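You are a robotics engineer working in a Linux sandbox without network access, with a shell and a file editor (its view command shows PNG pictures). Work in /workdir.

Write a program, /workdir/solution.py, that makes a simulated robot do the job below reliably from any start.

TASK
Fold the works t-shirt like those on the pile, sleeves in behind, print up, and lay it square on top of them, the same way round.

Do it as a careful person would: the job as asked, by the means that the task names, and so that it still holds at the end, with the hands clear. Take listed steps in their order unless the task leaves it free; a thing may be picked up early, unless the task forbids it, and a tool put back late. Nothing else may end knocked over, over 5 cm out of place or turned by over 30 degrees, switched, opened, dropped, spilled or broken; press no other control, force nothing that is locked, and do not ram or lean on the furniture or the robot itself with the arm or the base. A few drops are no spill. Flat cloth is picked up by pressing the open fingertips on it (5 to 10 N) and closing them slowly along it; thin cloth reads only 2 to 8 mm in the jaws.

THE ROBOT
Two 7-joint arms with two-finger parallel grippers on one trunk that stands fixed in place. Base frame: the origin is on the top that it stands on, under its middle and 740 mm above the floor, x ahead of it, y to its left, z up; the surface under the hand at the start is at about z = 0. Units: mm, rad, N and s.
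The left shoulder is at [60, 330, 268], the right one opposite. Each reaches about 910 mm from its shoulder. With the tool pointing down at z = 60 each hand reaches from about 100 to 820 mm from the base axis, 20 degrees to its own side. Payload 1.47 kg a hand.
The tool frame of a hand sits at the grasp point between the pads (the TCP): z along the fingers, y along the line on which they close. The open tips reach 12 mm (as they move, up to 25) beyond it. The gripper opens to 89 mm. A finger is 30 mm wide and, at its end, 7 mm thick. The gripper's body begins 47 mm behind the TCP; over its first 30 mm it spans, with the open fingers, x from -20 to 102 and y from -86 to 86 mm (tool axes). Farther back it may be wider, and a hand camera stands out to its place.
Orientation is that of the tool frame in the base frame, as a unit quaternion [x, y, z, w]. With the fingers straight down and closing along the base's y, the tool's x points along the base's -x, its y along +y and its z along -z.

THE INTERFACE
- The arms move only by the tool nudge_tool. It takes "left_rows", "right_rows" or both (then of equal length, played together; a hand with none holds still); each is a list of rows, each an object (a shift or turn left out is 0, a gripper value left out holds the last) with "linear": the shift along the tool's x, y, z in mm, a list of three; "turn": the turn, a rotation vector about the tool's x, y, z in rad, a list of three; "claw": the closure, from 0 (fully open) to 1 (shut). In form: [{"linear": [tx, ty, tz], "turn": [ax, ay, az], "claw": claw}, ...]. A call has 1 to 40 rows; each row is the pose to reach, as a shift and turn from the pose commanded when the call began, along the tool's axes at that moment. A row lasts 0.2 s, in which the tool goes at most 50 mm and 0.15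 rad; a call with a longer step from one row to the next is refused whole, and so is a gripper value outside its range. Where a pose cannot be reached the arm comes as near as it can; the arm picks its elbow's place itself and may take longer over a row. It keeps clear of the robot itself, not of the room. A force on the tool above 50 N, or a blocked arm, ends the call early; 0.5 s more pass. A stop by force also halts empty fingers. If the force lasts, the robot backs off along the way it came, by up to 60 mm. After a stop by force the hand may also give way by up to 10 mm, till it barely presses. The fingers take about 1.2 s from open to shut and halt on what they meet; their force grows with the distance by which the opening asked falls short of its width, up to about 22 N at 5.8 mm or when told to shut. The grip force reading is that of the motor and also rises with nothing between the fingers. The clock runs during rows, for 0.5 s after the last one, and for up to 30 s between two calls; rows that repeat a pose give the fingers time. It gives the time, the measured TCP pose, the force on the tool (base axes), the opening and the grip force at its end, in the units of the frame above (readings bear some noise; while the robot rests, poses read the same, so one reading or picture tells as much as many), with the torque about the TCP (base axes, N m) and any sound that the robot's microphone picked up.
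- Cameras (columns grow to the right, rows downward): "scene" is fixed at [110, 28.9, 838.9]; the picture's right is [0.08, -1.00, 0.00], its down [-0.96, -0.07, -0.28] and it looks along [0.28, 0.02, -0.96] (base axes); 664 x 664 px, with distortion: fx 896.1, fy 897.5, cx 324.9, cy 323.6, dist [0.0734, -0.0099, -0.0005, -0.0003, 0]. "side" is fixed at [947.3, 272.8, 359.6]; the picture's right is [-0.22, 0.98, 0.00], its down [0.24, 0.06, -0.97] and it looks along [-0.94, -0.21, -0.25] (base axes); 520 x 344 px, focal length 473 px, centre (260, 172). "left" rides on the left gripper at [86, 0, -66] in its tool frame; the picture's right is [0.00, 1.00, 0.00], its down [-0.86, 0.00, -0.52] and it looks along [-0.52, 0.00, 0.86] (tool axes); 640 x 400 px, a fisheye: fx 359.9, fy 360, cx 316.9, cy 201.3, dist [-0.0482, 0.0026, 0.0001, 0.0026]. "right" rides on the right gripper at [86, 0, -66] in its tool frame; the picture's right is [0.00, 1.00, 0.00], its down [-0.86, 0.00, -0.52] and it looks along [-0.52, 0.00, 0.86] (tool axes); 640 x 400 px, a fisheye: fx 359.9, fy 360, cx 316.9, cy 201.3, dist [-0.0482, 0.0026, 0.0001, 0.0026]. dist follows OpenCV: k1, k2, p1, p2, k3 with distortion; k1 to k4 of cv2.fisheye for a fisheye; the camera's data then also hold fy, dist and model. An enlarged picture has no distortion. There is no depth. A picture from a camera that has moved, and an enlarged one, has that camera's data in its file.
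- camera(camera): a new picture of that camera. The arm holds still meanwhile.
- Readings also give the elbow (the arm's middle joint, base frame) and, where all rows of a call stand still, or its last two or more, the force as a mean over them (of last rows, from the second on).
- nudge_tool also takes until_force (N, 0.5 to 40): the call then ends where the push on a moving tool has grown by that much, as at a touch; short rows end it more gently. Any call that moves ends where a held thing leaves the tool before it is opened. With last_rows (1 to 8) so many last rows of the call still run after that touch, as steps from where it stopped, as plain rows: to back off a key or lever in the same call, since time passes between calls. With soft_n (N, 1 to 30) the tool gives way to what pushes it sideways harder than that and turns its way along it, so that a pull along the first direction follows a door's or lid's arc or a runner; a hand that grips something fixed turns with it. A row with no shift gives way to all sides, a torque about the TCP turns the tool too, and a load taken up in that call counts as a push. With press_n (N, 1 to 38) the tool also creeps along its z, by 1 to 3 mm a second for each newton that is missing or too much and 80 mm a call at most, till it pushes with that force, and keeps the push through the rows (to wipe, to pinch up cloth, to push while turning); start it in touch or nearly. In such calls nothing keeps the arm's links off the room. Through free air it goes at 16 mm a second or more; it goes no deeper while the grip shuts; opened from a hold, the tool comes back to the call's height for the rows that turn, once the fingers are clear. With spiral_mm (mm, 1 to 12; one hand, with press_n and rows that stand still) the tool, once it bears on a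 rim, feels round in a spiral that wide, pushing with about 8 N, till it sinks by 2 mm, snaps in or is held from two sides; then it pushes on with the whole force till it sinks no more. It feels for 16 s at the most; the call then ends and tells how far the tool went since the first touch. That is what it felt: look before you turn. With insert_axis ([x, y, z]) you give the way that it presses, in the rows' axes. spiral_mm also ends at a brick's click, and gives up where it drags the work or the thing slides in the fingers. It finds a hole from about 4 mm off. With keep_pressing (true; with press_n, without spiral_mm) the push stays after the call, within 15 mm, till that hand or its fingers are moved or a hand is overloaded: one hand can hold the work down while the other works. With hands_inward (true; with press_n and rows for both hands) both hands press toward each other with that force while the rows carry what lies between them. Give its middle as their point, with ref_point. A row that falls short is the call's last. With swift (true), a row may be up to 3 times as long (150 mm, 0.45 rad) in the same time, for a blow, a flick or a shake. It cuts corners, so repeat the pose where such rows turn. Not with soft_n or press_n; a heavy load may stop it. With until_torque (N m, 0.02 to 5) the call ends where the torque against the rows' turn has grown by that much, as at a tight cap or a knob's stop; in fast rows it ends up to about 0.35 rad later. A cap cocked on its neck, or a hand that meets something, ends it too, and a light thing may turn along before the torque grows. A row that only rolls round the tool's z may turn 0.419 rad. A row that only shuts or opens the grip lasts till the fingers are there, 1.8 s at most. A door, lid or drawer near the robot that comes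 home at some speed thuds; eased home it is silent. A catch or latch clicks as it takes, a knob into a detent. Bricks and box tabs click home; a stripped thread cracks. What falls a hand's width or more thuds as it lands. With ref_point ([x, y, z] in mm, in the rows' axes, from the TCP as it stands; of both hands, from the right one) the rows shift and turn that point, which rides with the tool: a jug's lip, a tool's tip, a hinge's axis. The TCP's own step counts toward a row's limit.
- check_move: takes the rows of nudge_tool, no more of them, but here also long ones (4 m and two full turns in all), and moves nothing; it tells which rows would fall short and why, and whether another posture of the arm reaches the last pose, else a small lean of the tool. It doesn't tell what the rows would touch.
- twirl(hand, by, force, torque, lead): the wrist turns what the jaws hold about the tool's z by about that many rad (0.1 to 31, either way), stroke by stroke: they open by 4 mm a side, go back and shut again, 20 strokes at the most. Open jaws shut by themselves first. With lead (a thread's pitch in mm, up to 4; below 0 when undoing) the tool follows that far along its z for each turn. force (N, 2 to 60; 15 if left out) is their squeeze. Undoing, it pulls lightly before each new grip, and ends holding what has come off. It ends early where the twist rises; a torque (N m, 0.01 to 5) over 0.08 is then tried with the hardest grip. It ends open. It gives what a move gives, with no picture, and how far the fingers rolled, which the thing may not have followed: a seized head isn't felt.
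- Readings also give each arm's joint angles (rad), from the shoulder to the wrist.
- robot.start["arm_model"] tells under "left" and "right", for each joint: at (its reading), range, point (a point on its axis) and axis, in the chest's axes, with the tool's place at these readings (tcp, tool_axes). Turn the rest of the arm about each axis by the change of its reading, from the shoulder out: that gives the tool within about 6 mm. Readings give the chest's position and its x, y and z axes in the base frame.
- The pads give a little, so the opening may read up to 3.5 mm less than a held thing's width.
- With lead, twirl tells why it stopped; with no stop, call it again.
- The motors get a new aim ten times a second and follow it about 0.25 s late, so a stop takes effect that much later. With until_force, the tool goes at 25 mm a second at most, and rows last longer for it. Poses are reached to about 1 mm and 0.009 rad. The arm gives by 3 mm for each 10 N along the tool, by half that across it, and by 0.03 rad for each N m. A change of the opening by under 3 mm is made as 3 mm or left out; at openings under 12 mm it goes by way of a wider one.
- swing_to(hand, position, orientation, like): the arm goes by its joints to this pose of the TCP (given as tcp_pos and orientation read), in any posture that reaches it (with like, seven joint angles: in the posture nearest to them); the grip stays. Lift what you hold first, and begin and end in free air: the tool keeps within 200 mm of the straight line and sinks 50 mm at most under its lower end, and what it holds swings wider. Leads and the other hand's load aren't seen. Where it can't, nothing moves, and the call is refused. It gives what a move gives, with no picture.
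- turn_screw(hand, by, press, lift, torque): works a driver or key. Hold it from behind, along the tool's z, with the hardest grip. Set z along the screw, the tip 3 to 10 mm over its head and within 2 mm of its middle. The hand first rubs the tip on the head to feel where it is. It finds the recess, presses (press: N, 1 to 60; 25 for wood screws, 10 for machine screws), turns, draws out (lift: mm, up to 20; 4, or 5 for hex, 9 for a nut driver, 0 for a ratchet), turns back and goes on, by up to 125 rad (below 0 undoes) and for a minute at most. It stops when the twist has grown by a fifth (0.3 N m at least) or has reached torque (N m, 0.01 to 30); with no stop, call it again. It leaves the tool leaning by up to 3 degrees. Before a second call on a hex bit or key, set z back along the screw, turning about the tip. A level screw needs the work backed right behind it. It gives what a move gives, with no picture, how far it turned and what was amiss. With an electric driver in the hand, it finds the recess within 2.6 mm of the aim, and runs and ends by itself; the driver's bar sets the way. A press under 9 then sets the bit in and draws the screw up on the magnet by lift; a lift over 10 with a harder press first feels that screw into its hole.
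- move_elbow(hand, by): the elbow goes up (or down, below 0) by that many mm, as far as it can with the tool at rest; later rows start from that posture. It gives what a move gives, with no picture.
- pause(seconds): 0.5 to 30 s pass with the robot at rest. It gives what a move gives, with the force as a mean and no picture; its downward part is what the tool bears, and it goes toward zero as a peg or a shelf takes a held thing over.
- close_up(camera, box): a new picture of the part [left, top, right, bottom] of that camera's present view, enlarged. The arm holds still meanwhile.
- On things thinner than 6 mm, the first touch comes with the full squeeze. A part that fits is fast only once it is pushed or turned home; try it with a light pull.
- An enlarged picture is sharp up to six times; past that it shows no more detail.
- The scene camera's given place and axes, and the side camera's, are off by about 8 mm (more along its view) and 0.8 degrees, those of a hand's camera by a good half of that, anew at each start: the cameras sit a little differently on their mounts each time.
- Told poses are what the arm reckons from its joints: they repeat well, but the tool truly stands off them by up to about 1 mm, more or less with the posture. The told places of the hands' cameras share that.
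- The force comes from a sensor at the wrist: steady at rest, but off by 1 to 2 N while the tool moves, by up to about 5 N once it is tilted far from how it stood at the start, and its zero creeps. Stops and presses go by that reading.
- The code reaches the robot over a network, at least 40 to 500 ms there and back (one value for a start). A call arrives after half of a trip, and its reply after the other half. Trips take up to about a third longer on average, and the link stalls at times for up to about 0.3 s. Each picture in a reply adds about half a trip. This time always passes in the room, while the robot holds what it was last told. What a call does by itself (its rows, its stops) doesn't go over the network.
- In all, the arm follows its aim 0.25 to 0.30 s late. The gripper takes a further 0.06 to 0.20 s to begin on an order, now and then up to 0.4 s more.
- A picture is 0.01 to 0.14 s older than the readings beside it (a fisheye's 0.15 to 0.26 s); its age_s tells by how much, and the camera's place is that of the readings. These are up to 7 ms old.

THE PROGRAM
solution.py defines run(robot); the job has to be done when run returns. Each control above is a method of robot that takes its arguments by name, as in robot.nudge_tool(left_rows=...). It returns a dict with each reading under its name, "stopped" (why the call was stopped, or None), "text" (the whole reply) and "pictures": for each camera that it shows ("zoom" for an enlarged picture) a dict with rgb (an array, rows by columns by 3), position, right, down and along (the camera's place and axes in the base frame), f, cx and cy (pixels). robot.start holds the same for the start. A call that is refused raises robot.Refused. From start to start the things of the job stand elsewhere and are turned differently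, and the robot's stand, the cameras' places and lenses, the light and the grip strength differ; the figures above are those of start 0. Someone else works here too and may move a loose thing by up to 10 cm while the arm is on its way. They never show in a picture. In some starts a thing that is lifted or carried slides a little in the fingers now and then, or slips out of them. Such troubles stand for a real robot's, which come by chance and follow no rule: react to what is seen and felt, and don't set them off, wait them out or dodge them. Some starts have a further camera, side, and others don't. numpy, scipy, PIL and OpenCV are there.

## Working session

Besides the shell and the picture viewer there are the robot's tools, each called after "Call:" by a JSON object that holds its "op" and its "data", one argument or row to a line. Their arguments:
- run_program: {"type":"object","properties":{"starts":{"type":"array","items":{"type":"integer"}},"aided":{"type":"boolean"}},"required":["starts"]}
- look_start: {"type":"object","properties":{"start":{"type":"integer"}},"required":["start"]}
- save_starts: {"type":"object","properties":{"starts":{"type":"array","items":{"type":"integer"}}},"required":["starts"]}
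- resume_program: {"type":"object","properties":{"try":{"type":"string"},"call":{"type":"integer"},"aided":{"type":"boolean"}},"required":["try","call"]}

Start 0 reads:
time_s: 0.0
left_tcp_pos: [344.4, 309.5, 333.8]
left_orientation: [0.0, 1.0, 0.0, 0.0]
left_wrist_force: [0.0, 0.0, 0.0]
left_torque: [0.0, 0.0, 0.0]
left_grip_width: 88.9
left_grip_force: 0.1
left_joint angles: [0.965, -0.846, -0.559, 2.29, -0.408, 1.611, -2.588]
left_elbow: [-25.0, 502.1, 496.0]
right_tcp_pos: [462.5, 0.1, 279.6]
right_orientation: [0.0, 1.0, 0.0, 0.0]
right_wrist_force: [0.0, 0.0, 0.0]
right_torque: [0.0, 0.0, 0.0]
right_grip_width: 88.9
right_grip_force: 0.0
right_joint angles: [0.511, 0.147, 0.19, 1.716, -0.03, 1.281, -2.435]
right_elbow: [137.0, -275.0, 550.1]
chest position: [0.1, 0.0, 268.0]
chest axes: [[1.0, -0.0004, 0.0], [0.0004, 1.0, 0.0], [0.0, 0.0, 1.0]]
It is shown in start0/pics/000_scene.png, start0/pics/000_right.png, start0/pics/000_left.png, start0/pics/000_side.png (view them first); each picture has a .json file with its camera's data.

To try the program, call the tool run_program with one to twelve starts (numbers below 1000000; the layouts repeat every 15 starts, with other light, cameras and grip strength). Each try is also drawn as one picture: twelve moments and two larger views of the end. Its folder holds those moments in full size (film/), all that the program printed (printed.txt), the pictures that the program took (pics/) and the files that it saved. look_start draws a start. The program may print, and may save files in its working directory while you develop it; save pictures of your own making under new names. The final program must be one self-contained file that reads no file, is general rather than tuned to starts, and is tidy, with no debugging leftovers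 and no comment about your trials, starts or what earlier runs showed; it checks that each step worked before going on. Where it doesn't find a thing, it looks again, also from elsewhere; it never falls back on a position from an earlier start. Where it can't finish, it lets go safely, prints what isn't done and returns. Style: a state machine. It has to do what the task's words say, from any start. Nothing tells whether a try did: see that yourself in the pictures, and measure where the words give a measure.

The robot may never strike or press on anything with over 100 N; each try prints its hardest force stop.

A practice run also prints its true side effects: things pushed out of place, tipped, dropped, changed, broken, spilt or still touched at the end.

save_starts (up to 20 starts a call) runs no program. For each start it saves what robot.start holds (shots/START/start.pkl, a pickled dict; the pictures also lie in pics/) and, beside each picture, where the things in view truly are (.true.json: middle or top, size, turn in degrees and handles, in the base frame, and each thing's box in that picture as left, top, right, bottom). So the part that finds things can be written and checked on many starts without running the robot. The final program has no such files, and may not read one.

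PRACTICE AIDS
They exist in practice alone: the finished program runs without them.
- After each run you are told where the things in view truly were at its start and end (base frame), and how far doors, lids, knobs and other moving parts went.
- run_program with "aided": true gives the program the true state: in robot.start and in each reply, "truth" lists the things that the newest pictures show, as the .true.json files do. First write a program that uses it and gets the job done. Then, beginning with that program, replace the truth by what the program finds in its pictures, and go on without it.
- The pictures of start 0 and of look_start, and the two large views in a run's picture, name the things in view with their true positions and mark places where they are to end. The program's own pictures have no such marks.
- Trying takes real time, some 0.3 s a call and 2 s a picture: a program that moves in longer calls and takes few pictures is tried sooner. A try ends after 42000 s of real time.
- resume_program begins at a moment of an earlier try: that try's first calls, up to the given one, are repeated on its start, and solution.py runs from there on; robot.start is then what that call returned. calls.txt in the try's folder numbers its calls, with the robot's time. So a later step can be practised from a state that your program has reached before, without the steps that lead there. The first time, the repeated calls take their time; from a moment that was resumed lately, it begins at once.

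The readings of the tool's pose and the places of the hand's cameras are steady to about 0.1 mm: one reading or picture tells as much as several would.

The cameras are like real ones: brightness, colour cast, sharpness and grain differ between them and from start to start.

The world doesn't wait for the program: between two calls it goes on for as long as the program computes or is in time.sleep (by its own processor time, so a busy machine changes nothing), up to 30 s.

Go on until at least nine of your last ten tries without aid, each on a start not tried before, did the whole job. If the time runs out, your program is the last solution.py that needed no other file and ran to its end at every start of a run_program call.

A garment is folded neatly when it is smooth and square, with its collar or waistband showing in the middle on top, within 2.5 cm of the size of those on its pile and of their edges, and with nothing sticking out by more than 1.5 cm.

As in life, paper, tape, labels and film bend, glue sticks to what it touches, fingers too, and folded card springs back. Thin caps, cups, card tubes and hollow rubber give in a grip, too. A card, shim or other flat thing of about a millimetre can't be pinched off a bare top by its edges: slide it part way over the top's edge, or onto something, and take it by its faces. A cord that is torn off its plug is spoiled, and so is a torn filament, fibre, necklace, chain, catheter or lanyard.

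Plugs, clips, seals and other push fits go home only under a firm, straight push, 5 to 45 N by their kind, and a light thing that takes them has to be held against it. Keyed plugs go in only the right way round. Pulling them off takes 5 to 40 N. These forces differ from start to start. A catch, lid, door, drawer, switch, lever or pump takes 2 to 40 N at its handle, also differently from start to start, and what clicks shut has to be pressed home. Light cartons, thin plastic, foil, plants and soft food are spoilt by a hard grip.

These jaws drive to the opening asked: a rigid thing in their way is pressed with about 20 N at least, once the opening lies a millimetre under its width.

```bash
cd /workdir; ls -laR . | head -50; cat start0/pics/*.json; nproc; free -g; python3 -c "import cv2, scipy, numpy; print(cv2.__version__, scipy.__version__, numpy.__version__)"
```

```text
.:
total 16
drwxr-xr-x  4 agent agent 4096 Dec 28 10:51 .
drwxr-xr-x 22 root  root  4096 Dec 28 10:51 ..
drwxr-xr-x  2 agent agent 4096 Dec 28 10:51 pics
drwxr-xr-x  3 agent agent 4096 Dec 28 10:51 start0

./pics:
total 8
drwxr-xr-x 2 agent agent 4096 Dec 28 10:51 .
drwxr-xr-x 4 agent agent 4096 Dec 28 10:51 ..

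./start0:
total 12
drwxr-xr-x 3 agent agent 4096 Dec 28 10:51 .
drwxr-xr-x 4 agent agent 4096 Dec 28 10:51 ..
drwxr-xr-x 2 agent agent 4096 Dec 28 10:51 pics

./start0/pics:
total 1504
drwxr-xr-x 2 agent agent   4096 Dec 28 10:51 .
drwxr-xr-x 3 agent agent   4096 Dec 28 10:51 ..
-rw-r--r-- 1 agent agent    268 Jan  1  1970 000_left.json
-rw-r--r-- 1 agent agent 359316 Jan  1  1970 000_left.png
-rw-r--r-- 1 agent agent    266 Jan  1  1970 000_right.json
-rw-r--r-- 1 agent agent 323341 Jan  1  1970 000_right.png
-rw-r--r-- 1 agent agent    271 Jan  1  1970 000_scene.json
-rw-r--r-- 1 agent agent 565919 Jan  1  1970 000_scene.png
-rw-r--r-- 1 agent agent    195 Jan  1  1970 000_side.json
-rw-r--r-- 1 agent agent 261242 Jan  1  1970 000_side.png
{"position": [257.6, 310.2, 401.4], "right": [-0.0004, 1.0, 0.0009], "down": [0.8549, -0.0001, 0.5188], "along": [0.5188, 0.001, -0.8549], "f": 359.9, "cx": 316.9, "cy": 201.3, "fy": 360.0, "dist": [-0.0482, 0.0026, 0.0001, 0.0026], "model": "fisheye", "age_s": 0.176}{"position": [374.9, -0.2, 346.3], "right": [-0.001, 1.0, 0.0007], "down": [0.8552, 0.0006, 0.5183], "along": [0.5183, 0.0012, -0.8552], "f": 359.9, "cx": 316.9, "cy": 201.3, "fy": 360.0, "dist": [-0.0482, 0.0026, 0.0001, 0.0026], "model": "fisheye", "age_s": 0.175}{"position": [110.0, 28.9, 838.9], "right": [0.078, -0.997, 0.0], "down": [-0.9561, -0.0748, -0.2834], "along": [0.2825, 0.0221, -0.959], "f": 896.1, "cx": 324.9, "cy": 323.6, "fy": 897.5, "dist": [0.0734, -0.0099, -0.0005, -0.0003, 0], "model": "radial", "age_s": 0.064}{"position": [947.3, 272.8, 359.6], "right": [-0.2211, 0.9752, 0.0], "down": [0.2435, 0.0552, -0.9683], "along": [-0.9444, -0.2141, -0.2497], "f": 472.6, "cx": 260.0, "cy": 172.0, "age_s": 0.077}2
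               total        used        free      shared  buff/cache   available
Mem:               3           0           3           0           0           3
Swap:              0           0           0
4.12.0 1.16.1 2.3.5
```

View /workdir/start0/pics/000_scene.png

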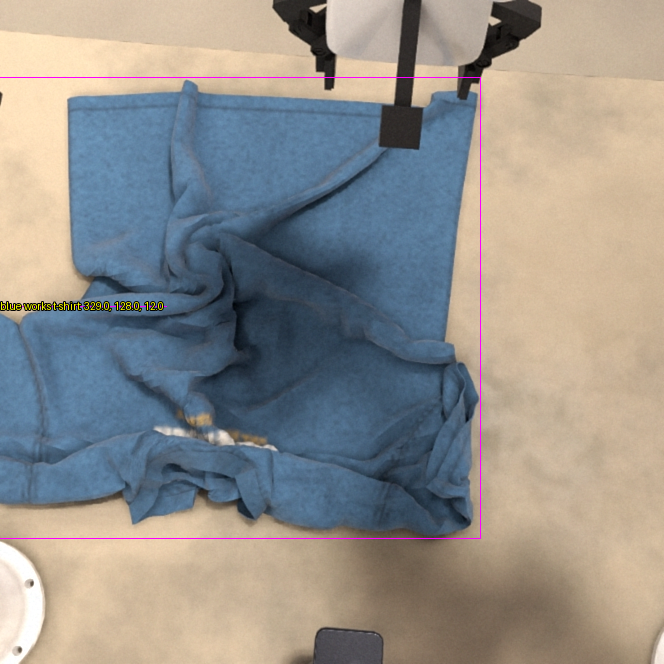

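View /workdir/start0/pics/000_right.png

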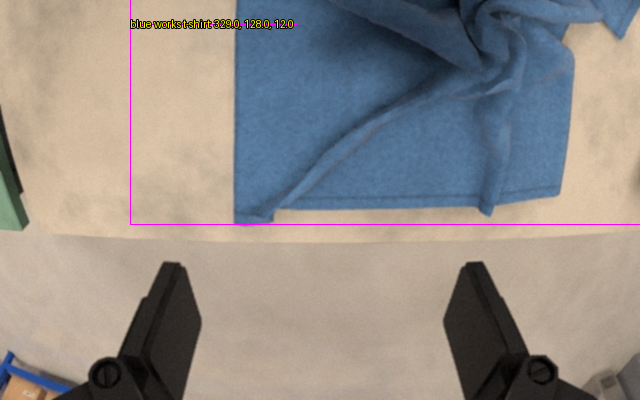

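View /workdir/start0/pics/000_left.png

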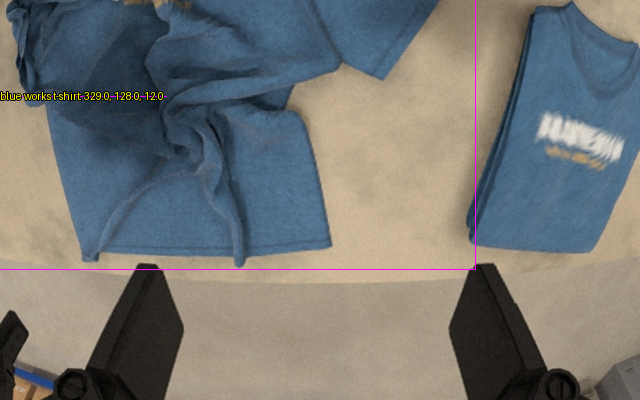

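View /workdir/start0/pics/000_side.png

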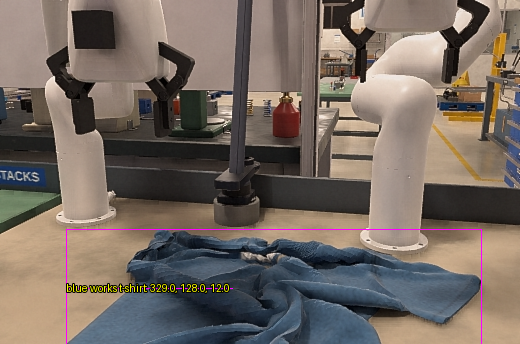

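Call:
{"op": "save_starts", "data": {
  "starts": [0,1,2,3,4,5,6,7,8,9,10,11,12,13,14]
}}

```text
shots/0: start.pkl, pics/000_scene.true.json, pics/000_right.true.json, pics/000_left.true.json, pics/000_side.true.json
shots/1: start.pkl, pics/000_scene.true.json, pics/000_right.true.json, pics/000_left.true.json, pics/000_side.true.json
shots/2: start.pkl, pics/000_scene.true.json, pics/000_right.true.json, pics/000_left.true.json, pics/000_side.true.json
shots/3: start.pkl, pics/000_scene.true.json, pics/000_right.true.json, pics/000_left.true.json, pics/000_side.true.json
shots/4: start.pkl, pics/000_scene.true.json, pics/000_right.true.json, pics/000_left.true.json, pics/000_side.true.json
shots/5: start.pkl, pics/000_scene.true.json, pics/000_right.true.json, pics/000_left.true.json, pics/000_side.true.json
shots/6: start.pkl, pics/000_scene.true.json, pics/000_right.true.json, pics/000_left.true.json, pics/000_side.true.json
shots/7: start.pkl, pics/000_scene.true.json, pics/000_right.true.json, pics/000_left.true.json, pics/000_side.true.json
shots/8: start.pkl, pics/000_scene.true.json, pics/000_right.true.json, pics/000_left.true.json, pics/000_side.true.json
shots/9: start.pkl, pics/000_scene.true.json, pics/000_right.true.json, pics/000_left.true.json, pics/000_side.true.json
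shots/10: start.pkl, pics/000_scene.true.json, pics/000_right.true.json, pics/000_left.true.json, pics/000_side.true.json
shots/11: start.pkl, pics/000_scene.true.json, pics/000_right.true.json, pics/000_left.true.json, pics/000_side.true.json
shots/12: start.pkl, pics/000_scene.true.json, pics/000_right.true.json, pics/000_left.true.json, pics/000_side.true.json
shots/13: start.pkl, pics/000_scene.true.json, pics/000_right.true.json, pics/000_left.true.json, pics/000_side.true.json
shots/14: start.pkl, pics/000_scene.true.json, pics/000_right.true.json, pics/000_left.true.json, pics/000_side.true.json
```

Call:
{"op": "look_start", "data": {
  "start": 1
}}

```text
time_s: 0.0
left_tcp_pos: [446.8, 293.2, 264.2]
left_orientation: [0.0, 1.0, 0.0, -0.001]
left_wrist_force: [0.0, 0.0, 0.0]
left_torque: [0.0, 0.0, 0.0]
left_grip_width: 88.8
left_grip_force: 0.0
left_joint angles: [0.916, -0.403, -0.714, 2.229, -0.276, 1.237, -2.806]
left_elbow: [40.2, 413.0, 553.1]
right_tcp_pos: [461.7, -30.6, 317.3]
right_orientation: [0.001, 1.0, 0.0, 0.0]
right_wrist_force: [0.0, 0.0, 0.0]
right_torque: [0.0, 0.0, 0.0]
right_grip_width: 88.8
right_grip_force: 0.1
right_joint angles: [0.426, 0.077, 0.225, 1.696, -0.017, 1.37, -2.487]
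right_elbow: [122.0, -289.0, 556.0]
chest position: [0.1, 0.1, 268.1]
chest axes: [[1.0, -0.0004, 0.0], [0.0004, 1.0, 0.0], [0.0, 0.0, 1.0]]
pictures: runs/002_start1/pics/000_scene.png, runs/002_start1/pics/000_right.png, runs/002_start1/pics/000_left.png, runs/002_start1/pics/000_side.png
```

```bash
cd /workdir; ls shots/0 shots/0/pics; for i in 0 1 2; do for f in shots/$i/pics/*.true.json; do echo $f; cat $f; echo; done; done; python3 -c "
import pickle
s=pickle.load(open('shots/0/start.pkl','rb'))
for k,v in s.items():
    if k=='pictures':
        for c,p in v.items(): print(c,{a:(b if a!='rgb' else b.shape) for a,b in p.items()})
    else: print(k,repr(v))
"
python3 -c "
from PIL import Image
for cam,(w,h),cols in [('scene',(400,400),5),('left',(480,300),4),('right',(480,300),4),('side',(480,318),4)]:
    rows=(15+cols-1)//cols
    M=Image.new('RGB',(w*cols,h*rows))
    for i in range(15):
        try: im=Image.open(f'shots/{i}/pics/000_{cam}.png').resize((w,h))
        except Exception as e: continue
        M.paste(im,((i%cols)*w,(i//cols)*h))
    M.save(f'pics/m_{cam}.png')
"
```

```text
shots/0:
pics
start.pkl

shots/0/pics:
000_left.json
000_left.png
000_left.true.json
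000_right.json
000_right.png
000_right.true.json
000_scene.json
000_scene.png
000_scene.true.json
000_side.json
000_side.png
000_side.true.json
shots/0/pics/000_left.true.json
{"time_s": 0.0, "things": [{"name": "blue works t-shirt", "centre": [329.0, 128.0, 12.0], "corners": [[169.0, -106.0, 15.0], [611.0, -99.0, 10.0], [572.0, 330.0, 2.0], [193.0, 444.0, 7.0]], "top_z": 56.0, "own_corners": [[611.0, -99.0, 10.0], [572.0, 330.0, 2.0], [193.0, 444.0, 7.0], [191.0, -84.0, 40.0]], "lies_open": 0.56, "neck": [181.0, 147.0, 2.0], "box": [-24, -79, 475, 269]}]}
shots/0/pics/000_right.true.json
{"time_s": 0.0, "things": [{"name": "blue works t-shirt", "centre": [329.0, 128.0, 12.0], "corners": [[169.0, -106.0, 15.0], [611.0, -99.0, 10.0], [572.0, 330.0, 2.0], [193.0, 444.0, 7.0]], "top_z": 56.0, "own_corners": [[611.0, -99.0, 10.0], [572.0, 330.0, 2.0], [193.0, 444.0, 7.0], [191.0, -84.0, 40.0]], "lies_open": 0.56, "neck": [181.0, 147.0, 2.0], "box": [130, -177, 704, 224]}]}
shots/0/pics/000_scene.true.json
{"time_s": 0.0, "things": [{"name": "blue works t-shirt", "centre": [329.0, 128.0, 12.0], "corners": [[169.0, -106.0, 15.0], [611.0, -99.0, 10.0], [572.0, 330.0, 2.0], [193.0, 444.0, 7.0]], "top_z": 56.0, "own_corners": [[611.0, -99.0, 10.0], [572.0, 330.0, 2.0], [193.0, 444.0, 7.0], [191.0, -84.0, 40.0]], "lies_open": 0.56, "neck": [181.0, 147.0, 2.0], "box": [-20, 77, 480, 538]}]}
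shots/0/pics/000_side.true.json
{"time_s": 0.0, "things": [{"name": "blue works t-shirt", "centre": [329.0, 128.0, 12.0], "corners": [[169.0, -106.0, 15.0], [611.0, -99.0, 10.0], [572.0, 330.0, 2.0], [193.0, 444.0, 7.0]], "top_z": 56.0, "own_corners": [[611.0, -99.0, 10.0], [572.0, 330.0, 2.0], [193.0, 444.0, 7.0], [191.0, -84.0, 40.0]], "lies_open": 0.56, "neck": [181.0, 147.0, 2.0], "box": [66, 229, 481, 344]}]}
shots/1/pics/000_left.true.json
{"time_s": 0.0, "things": [{"name": "blue works t-shirt", "centre": [327.0, 36.0, 12.0], "corners": [[180.0, -206.0, 15.0], [621.0, -176.0, 10.0], [561.0, 250.0, 2.0], [176.0, 345.0, 7.0]], "top_z": 56.0, "own_corners": [[621.0, -176.0, 10.0], [561.0, 250.0, 2.0], [176.0, 345.0, 7.0], [201.0, -183.0, 40.0]], "lies_open": 0.56, "neck": [179.0, 47.0, 2.0], "box": [-70, -182, 416, 254]}, {"name": "folded works t-shirt", "centre": [350.0, 607.0, 29.0], "size": [286.0, 372.0, 20.0], "yaw": 75.0, "tilt": 0, "foot_top_z": [20.0, 39.0], "box": [394, -173, 705, 207]}, {"name": "folded works t-shirt", "centre": [338.0, 612.0, 9.0], "size": [286.0, 372.0, 20.0], "yaw": 72.0, "tilt": 0, "foot_top_z": [-4.0, 22.0], "box": [411, -117, 586, 143]}]}
shots/1/pics/000_right.true.json
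{"time_s": 0.0, "things": [{"name": "blue works t-shirt", "centre": [327.0, 36.0, 12.0], "corners": [[180.0, -206.0, 15.0], [621.0, -176.0, 10.0], [561.0, 250.0, 2.0], [176.0, 345.0, 7.0]], "top_z": 56.0, "own_corners": [[621.0, -176.0, 10.0], [561.0, 250.0, 2.0], [176.0, 345.0, 7.0], [201.0, -183.0, 40.0]], "lies_open": 0.56, "neck": [179.0, 47.0, 2.0], "box": [78, -158, 677, 213]}, {"name": "folded works t-shirt", "centre": [350.0, 607.0, 29.0], "size": [286.0, 372.0, 20.0], "yaw": 75.0, "tilt": 0, "foot_top_z": [20.0, 39.0], "box": [583, -46, 704, 186]}, {"name": "folded works t-shirt", "centre": [338.0, 612.0, 9.0], "size": [286.0, 372.0, 20.0], "yaw": 72.0, "tilt": 0, "foot_top_z": [-4.0, 22.0], "box": [574, -58, 702, 151]}]}
shots/1/pics/000_scene.true.json
{"time_s": 0.0, "things": [{"name": "blue works t-shirt", "centre": [327.0, 36.0, 12.0], "corners": [[180.0, -206.0, 15.0], [621.0, -176.0, 10.0], [561.0, 250.0, 2.0], [176.0, 345.0, 7.0]], "top_z": 56.0, "own_corners": [[621.0, -176.0, 10.0], [561.0, 250.0, 2.0], [176.0, 345.0, 7.0], [201.0, -183.0, 40.0]], "lies_open": 0.56, "neck": [179.0, 47.0, 2.0], "box": [24, -9, 614, 459]}, {"name": "folded works t-shirt", "centre": [350.0, 607.0, 29.0], "size": [286.0, 372.0, 20.0], "yaw": 75.0, "tilt": 0, "foot_top_z": [20.0, 39.0]}, {"name": "folded works t-shirt", "centre": [338.0, 612.0, 9.0], "size": [286.0, 372.0, 20.0], "yaw": 72.0, "tilt": 0, "foot_top_z": [-4.0, 22.0]}]}
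shots/1/pics/000_side.true.json
{"time_s": 0.0, "things": [{"name": "blue works t-shirt", "centre": [327.0, 36.0, 12.0], "corners": [[180.0, -206.0, 15.0], [621.0, -176.0, 10.0], [561.0, 250.0, 2.0], [176.0, 345.0, 7.0]], "top_z": 56.0, "own_corners": [[621.0, -176.0, 10.0], [561.0, 250.0, 2.0], [176.0, 345.0, 7.0], [201.0, -183.0, 40.0]], "lies_open": 0.56, "neck": [179.0, 47.0, 2.0], "box": [151, 231, 520, 344]}, {"name": "folded works t-shirt", "centre": [350.0, 607.0, 29.0], "size": [286.0, 372.0, 20.0], "yaw": 75.0, "tilt": 0, "foot_top_z": [20.0, 39.0], "box": [149, 171, 290, 206]}, {"name": "folded works t-shirt", "centre": [338.0, 612.0, 9.0], "size": [286.0, 372.0, 20.0], "yaw": 72.0, "tilt": 0, "foot_top_z": [-4.0, 22.0], "box": [151, 189, 285, 213]}]}
shots/2/pics/000_left.true.json
{"time_s": 0.0, "things": [{"name": "blue works t-shirt", "centre": [319.0, 43.0, 12.0], "corners": [[151.0, -184.0, 15.0], [592.0, -194.0, 10.0], [570.0, 236.0, 2.0], [196.0, 365.0, 7.0]], "top_z": 56.0, "own_corners": [[592.0, -194.0, 10.0], [570.0, 236.0, 2.0], [196.0, 365.0, 7.0], [173.0, -164.0, 40.0]], "lies_open": 0.56, "neck": [172.0, 68.0, 2.0], "box": [-70, -163, 407, 250]}, {"name": "folded works t-shirt", "centre": [311.0, 610.0, 29.0], "size": [286.0, 372.0, 20.0], "yaw": 99.0, "tilt": 0, "foot_top_z": [20.0, 39.0], "box": [412, -179, 705, 194]}, {"name": "folded works t-shirt", "centre": [295.0, 606.0, 9.0], "size": [286.0, 372.0, 20.0], "yaw": 96.0, "tilt": 0, "foot_top_z": [-4.0, 22.0], "box": [418, -154, 599, 176]}]}
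shots/2/pics/000_right.true.json
{"time_s": 0.0, "things": [{"name": "blue works t-shirt", "centre": [319.0, 43.0, 12.0], "corners": [[151.0, -184.0, 15.0], [592.0, -194.0, 10.0], [570.0, 236.0, 2.0], [196.0, 365.0, 7.0]], "top_z": 56.0, "own_corners": [[592.0, -194.0, 10.0], [570.0, 236.0, 2.0], [196.0, 365.0, 7.0], [173.0, -164.0, 40.0]], "lies_open": 0.56, "neck": [172.0, 68.0, 2.0], "box": [115, -127, 675, 256]}, {"name": "folded works t-shirt", "centre": [311.0, 610.0, 29.0], "size": [286.0, 372.0, 20.0], "yaw": 99.0, "tilt": 0, "foot_top_z": [20.0, 39.0], "box": [612, -14, 705, 204]}, {"name": "folded works t-shirt", "centre": [295.0, 606.0, 9.0], "size": [286.0, 372.0, 20.0], "yaw": 96.0, "tilt": 0, "foot_top_z": [-4.0, 22.0], "box": [601, -30, 705, 195]}]}
shots/2/pics/000_scene.true.json
{"time_s": 0.0, "things": [{"name": "blue works t-shirt", "centre": [319.0, 43.0, 12.0], "corners": [[151.0, -184.0, 15.0], [592.0, -194.0, 10.0], [570.0, 236.0, 2.0], [196.0, 365.0, 7.0]], "top_z": 56.0, "own_corners": [[592.0, -194.0, 10.0], [570.0, 236.0, 2.0], [196.0, 365.0, 7.0], [173.0, -164.0, 40.0]], "lies_open": 0.56, "neck": [172.0, 68.0, 2.0], "box": [105, 124, 670, 614]}, {"name": "folded works t-shirt", "centre": [311.0, 610.0, 29.0], "size": [286.0, 372.0, 20.0], "yaw": 99.0, "tilt": 0, "foot_top_z": [20.0, 39.0], "box": [-22, 534, 16, 670]}, {"name": "folded works t-shirt", "centre": [295.0, 606.0, 9.0], "size": [286.0, 372.0, 20.0], "yaw": 96.0, "tilt": 0, "foot_top_z": [-4.0, 22.0], "box": [-11, 643, 13, 670]}]}
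shots/2/pics/000_side.true.json
{"time_s": 0.0, "things": [{"name": "blue works t-shirt", "centre": [319.0, 43.0, 12.0], "corners": [[151.0, -184.0, 15.0], [592.0, -194.0, 10.0], [570.0, 236.0, 2.0], [196.0, 365.0, 7.0]], "top_z": 56.0, "own_corners": [[592.0, -194.0, 10.0], [570.0, 236.0, 2.0], [196.0, 365.0, 7.0], [173.0, -164.0, 40.0]], "lies_open": 0.56, "neck": [172.0, 68.0, 2.0], "box": [27, 234, 386, 344]}, {"name": "folded works t-shirt", "centre": [311.0, 610.0, 29.0], "size": [286.0, 372.0, 20.0], "yaw": 99.0, "tilt": 0, "foot_top_z": [20.0, 39.0], "box": [422, 213, 520, 296]}, {"name": "folded works t-shirt", "centre": [295.0, 606.0, 9.0], "size": [286.0, 372.0, 20.0], "yaw": 96.0, "tilt": 0, "foot_top_z": [-4.0, 22.0], "box": [422, 233, 520, 309]}]}
stopped None
text 'time_s: 0.0\nleft_tcp_pos: [344.4, 309.5, 333.8]\nleft_orientation: [0.0, 1.0, 0.0, 0.0]\nleft_wrist_force: [0.0, 0.0, 0.0]\nleft_torque: [0.0, 0.0, 0.0]\nleft_grip_width: 88.9\nleft_grip_force: 0.1\nleft_joint angles: [0.965, -0.846, -0.559, 2.29, -0.408, 1.611, -2.588]\nleft_elbow: [-25.0, 502.1, 496.0]\nright_tcp_pos: [462.5, 0.1, 279.6]\nright_orientation: [0.0, 1.0, 0.0, 0.0]\nright_wrist_force: [0.0, 0.0, 0.0]\nright_torque: [0.0, 0.0, 0.0]\nright_grip_width: 88.9\nright_grip_force: 0.0\nright_joint angles: [0.511, 0.147, 0.19, 1.716, -0.03, 1.281, -2.435]\nright_elbow: [137.0, -275.0, 550.1]\nchest position: [0.1, 0.0, 268.0]\nchest axes: [[1.0, -0.0004, 0.0], [0.0004, 1.0, 0.0], [0.0, 0.0, 1.0]]'
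time_s 0.0
left_tcp_pos [344.4, 309.5, 333.8]
left_orientation [0.0, 1.0, 0.0, 0.0]
left_wrist_force [0.0, 0.0, 0.0]
left_torque [0.0, 0.0, 0.0]
left_grip_width 88.9
left_grip_force 0.1
left_joint angles [0.965, -0.846, -0.559, 2.29, -0.408, 1.611, -2.588]
left_elbow [-25.0, 502.1, 496.0]
right_tcp_pos [462.5, 0.1, 279.6]
right_orientation [0.0, 1.0, 0.0, 0.0]
right_wrist_force [0.0, 0.0, 0.0]
right_torque [0.0, 0.0, 0.0]
right_grip_width 88.9
right_grip_force 0.0
right_joint angles [0.511, 0.147, 0.19, 1.716, -0.03, 1.281, -2.435]
right_elbow [137.0, -275.0, 550.1]
chest position [0.1, 0.0, 268.0]
chest axes [[1.0, -0.0004, 0.0], [0.0004, 1.0, 0.0], [0.0, 0.0, 1.0]]
scene {'position': array([110. ,  28.9, 838.9]), 'right': array([ 0.078, -0.997,  0.   ]), 'down': array([-0.9561, -0.0748, -0.2834]), 'along': array([ 0.2825,  0.0221, -0.959 ]), 'f': 896.1, 'cx': 324.9, 'cy': 323.6, 'fy': 897.5, 'dist': array([ 0.0734, -0.0099, -0.0005, -0.0003,  0.    ]), 'model': 'radial', 'age_s': 0.064, 'rgb': (664, 664, 3)}
right {'position': array([ 3.749e+02, -2.000e-01,  3.463e+02]), 'right': array([-1.e-03,  1.e+00,  7.e-04]), 'down': array([8.552e-01, 6.000e-04, 5.183e-01]), 'along': array([ 0.5183,  0.0012, -0.8552]), 'f': 359.9, 'cx': 316.9, 'cy': 201.3, 'fy': 360.0, 'dist': array([-0.0482,  0.0026,  0.0001,  0.0026]), 'model': 'fisheye', 'age_s': 0.175, 'rgb': (400, 640, 3)}
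left {'position': array([257.6, 310.2, 401.4]), 'right': array([-4.e-04,  1.e+00,  9.e-04]), 'down': array([ 8.549e-01, -1.000e-04,  5.188e-01]), 'along': array([ 0.5188,  0.001 , -0.8549]), 'f': 359.9, 'cx': 316.9, 'cy': 201.3, 'fy': 360.0, 'dist': array([-0.0482,  0.0026,  0.0001,  0.0026]), 'model': 'fisheye', 'age_s': 0.176, 'rgb': (400, 640, 3)}
side {'position': array([947.3, 272.8, 359.6]), 'right': array([-0.2211,  0.9752,  0.    ]), 'down': array([ 0.2435,  0.0552, -0.9683]), 'along': array([-0.9444, -0.2141, -0.2497]), 'f': 472.6, 'cx': 260.0, 'cy': 172.0, 'age_s': 0.077, 'rgb': (344, 520, 3)}
arm_model {'left': {'at': [0.96482, -0.84596, -0.55903, 2.29005, -0.40876, 1.61094, -2.58763], 'range': [[-3.05433, 3.05433], [-2.02458, 2.05949], [-3.05433, 3.05433], [-0.05236, 3.15905], [-3.05433, 3.05433], [-1.65806, 3.10669], [-3.05433, 3.05433]], 'point': [[60.0, 330.0, 0.0], [60.0, 330.0, 0.0], [-64.9, 510.3, 194.3], [-25.2, 501.9, 227.6], [279.5, 349.5, 312.6], [279.5, 349.5, 312.6], [344.2, 309.5, 215.6]], 'axis': [[0.0, 0.0, -1.0], [0.822, 0.5695, 0.0], [0.4263, -0.6153, -0.663], [0.4966, 0.7719, -0.397], [-0.8497, 0.5257, -0.0407], [0.5262, 0.8504, 0.0001], [-0.0004, 0.0002, 1.0]], 'slides': [False, False, False, False, False, False, False], 'tcp': [344.3, 309.5, 65.8], 'tool_axes': [[-1.0, 0.0002, -0.0004], [0.0002, 1.0, -0.0002], [0.0004, -0.0002, -1.0]]}, 'right': {'at': [0.51138, 0.14748, 0.19024, 1.71636, -0.0288, 1.28055, -2.43439], 'range': [[-3.05433, 3.05433], [-2.02458, 2.05949], [-3.05433, 3.05433], [-0.05236, 3.15905], [-3.05433, 3.05433], [-1.65806, 3.10669], [-3.05433, 3.05433]], 'point': [[60.0, -330.0, 0.0], [60.0, -330.0, 0.0], [97.5, -308.9, 289.9], [137.2, -275.3, 282.3], [404.8, -49.2, 258.5], [404.8, -49.2, 258.5], [462.5, 0.2, 161.5]], 'axis':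 [[0.0, 0.0, 1.0], [-0.4894, 0.872, 0.0], [0.1281, 0.0719, 0.9892], [-0.6437, 0.7648, 0.0278], [0.728, 0.623, -0.2862], [-0.6502, 0.7598, 0.0001], [-0.0002, 0.0001, -1.0]], 'slides': [False, False, False, False, False, False, False], 'tcp': [462.5, 0.2, 11.7], 'tool_axes': [[-1.0, -0.0006, 0.0002], [-0.0006, 1.0, 0.0001], [-0.0002, 0.0001, -1.0]]}}
```

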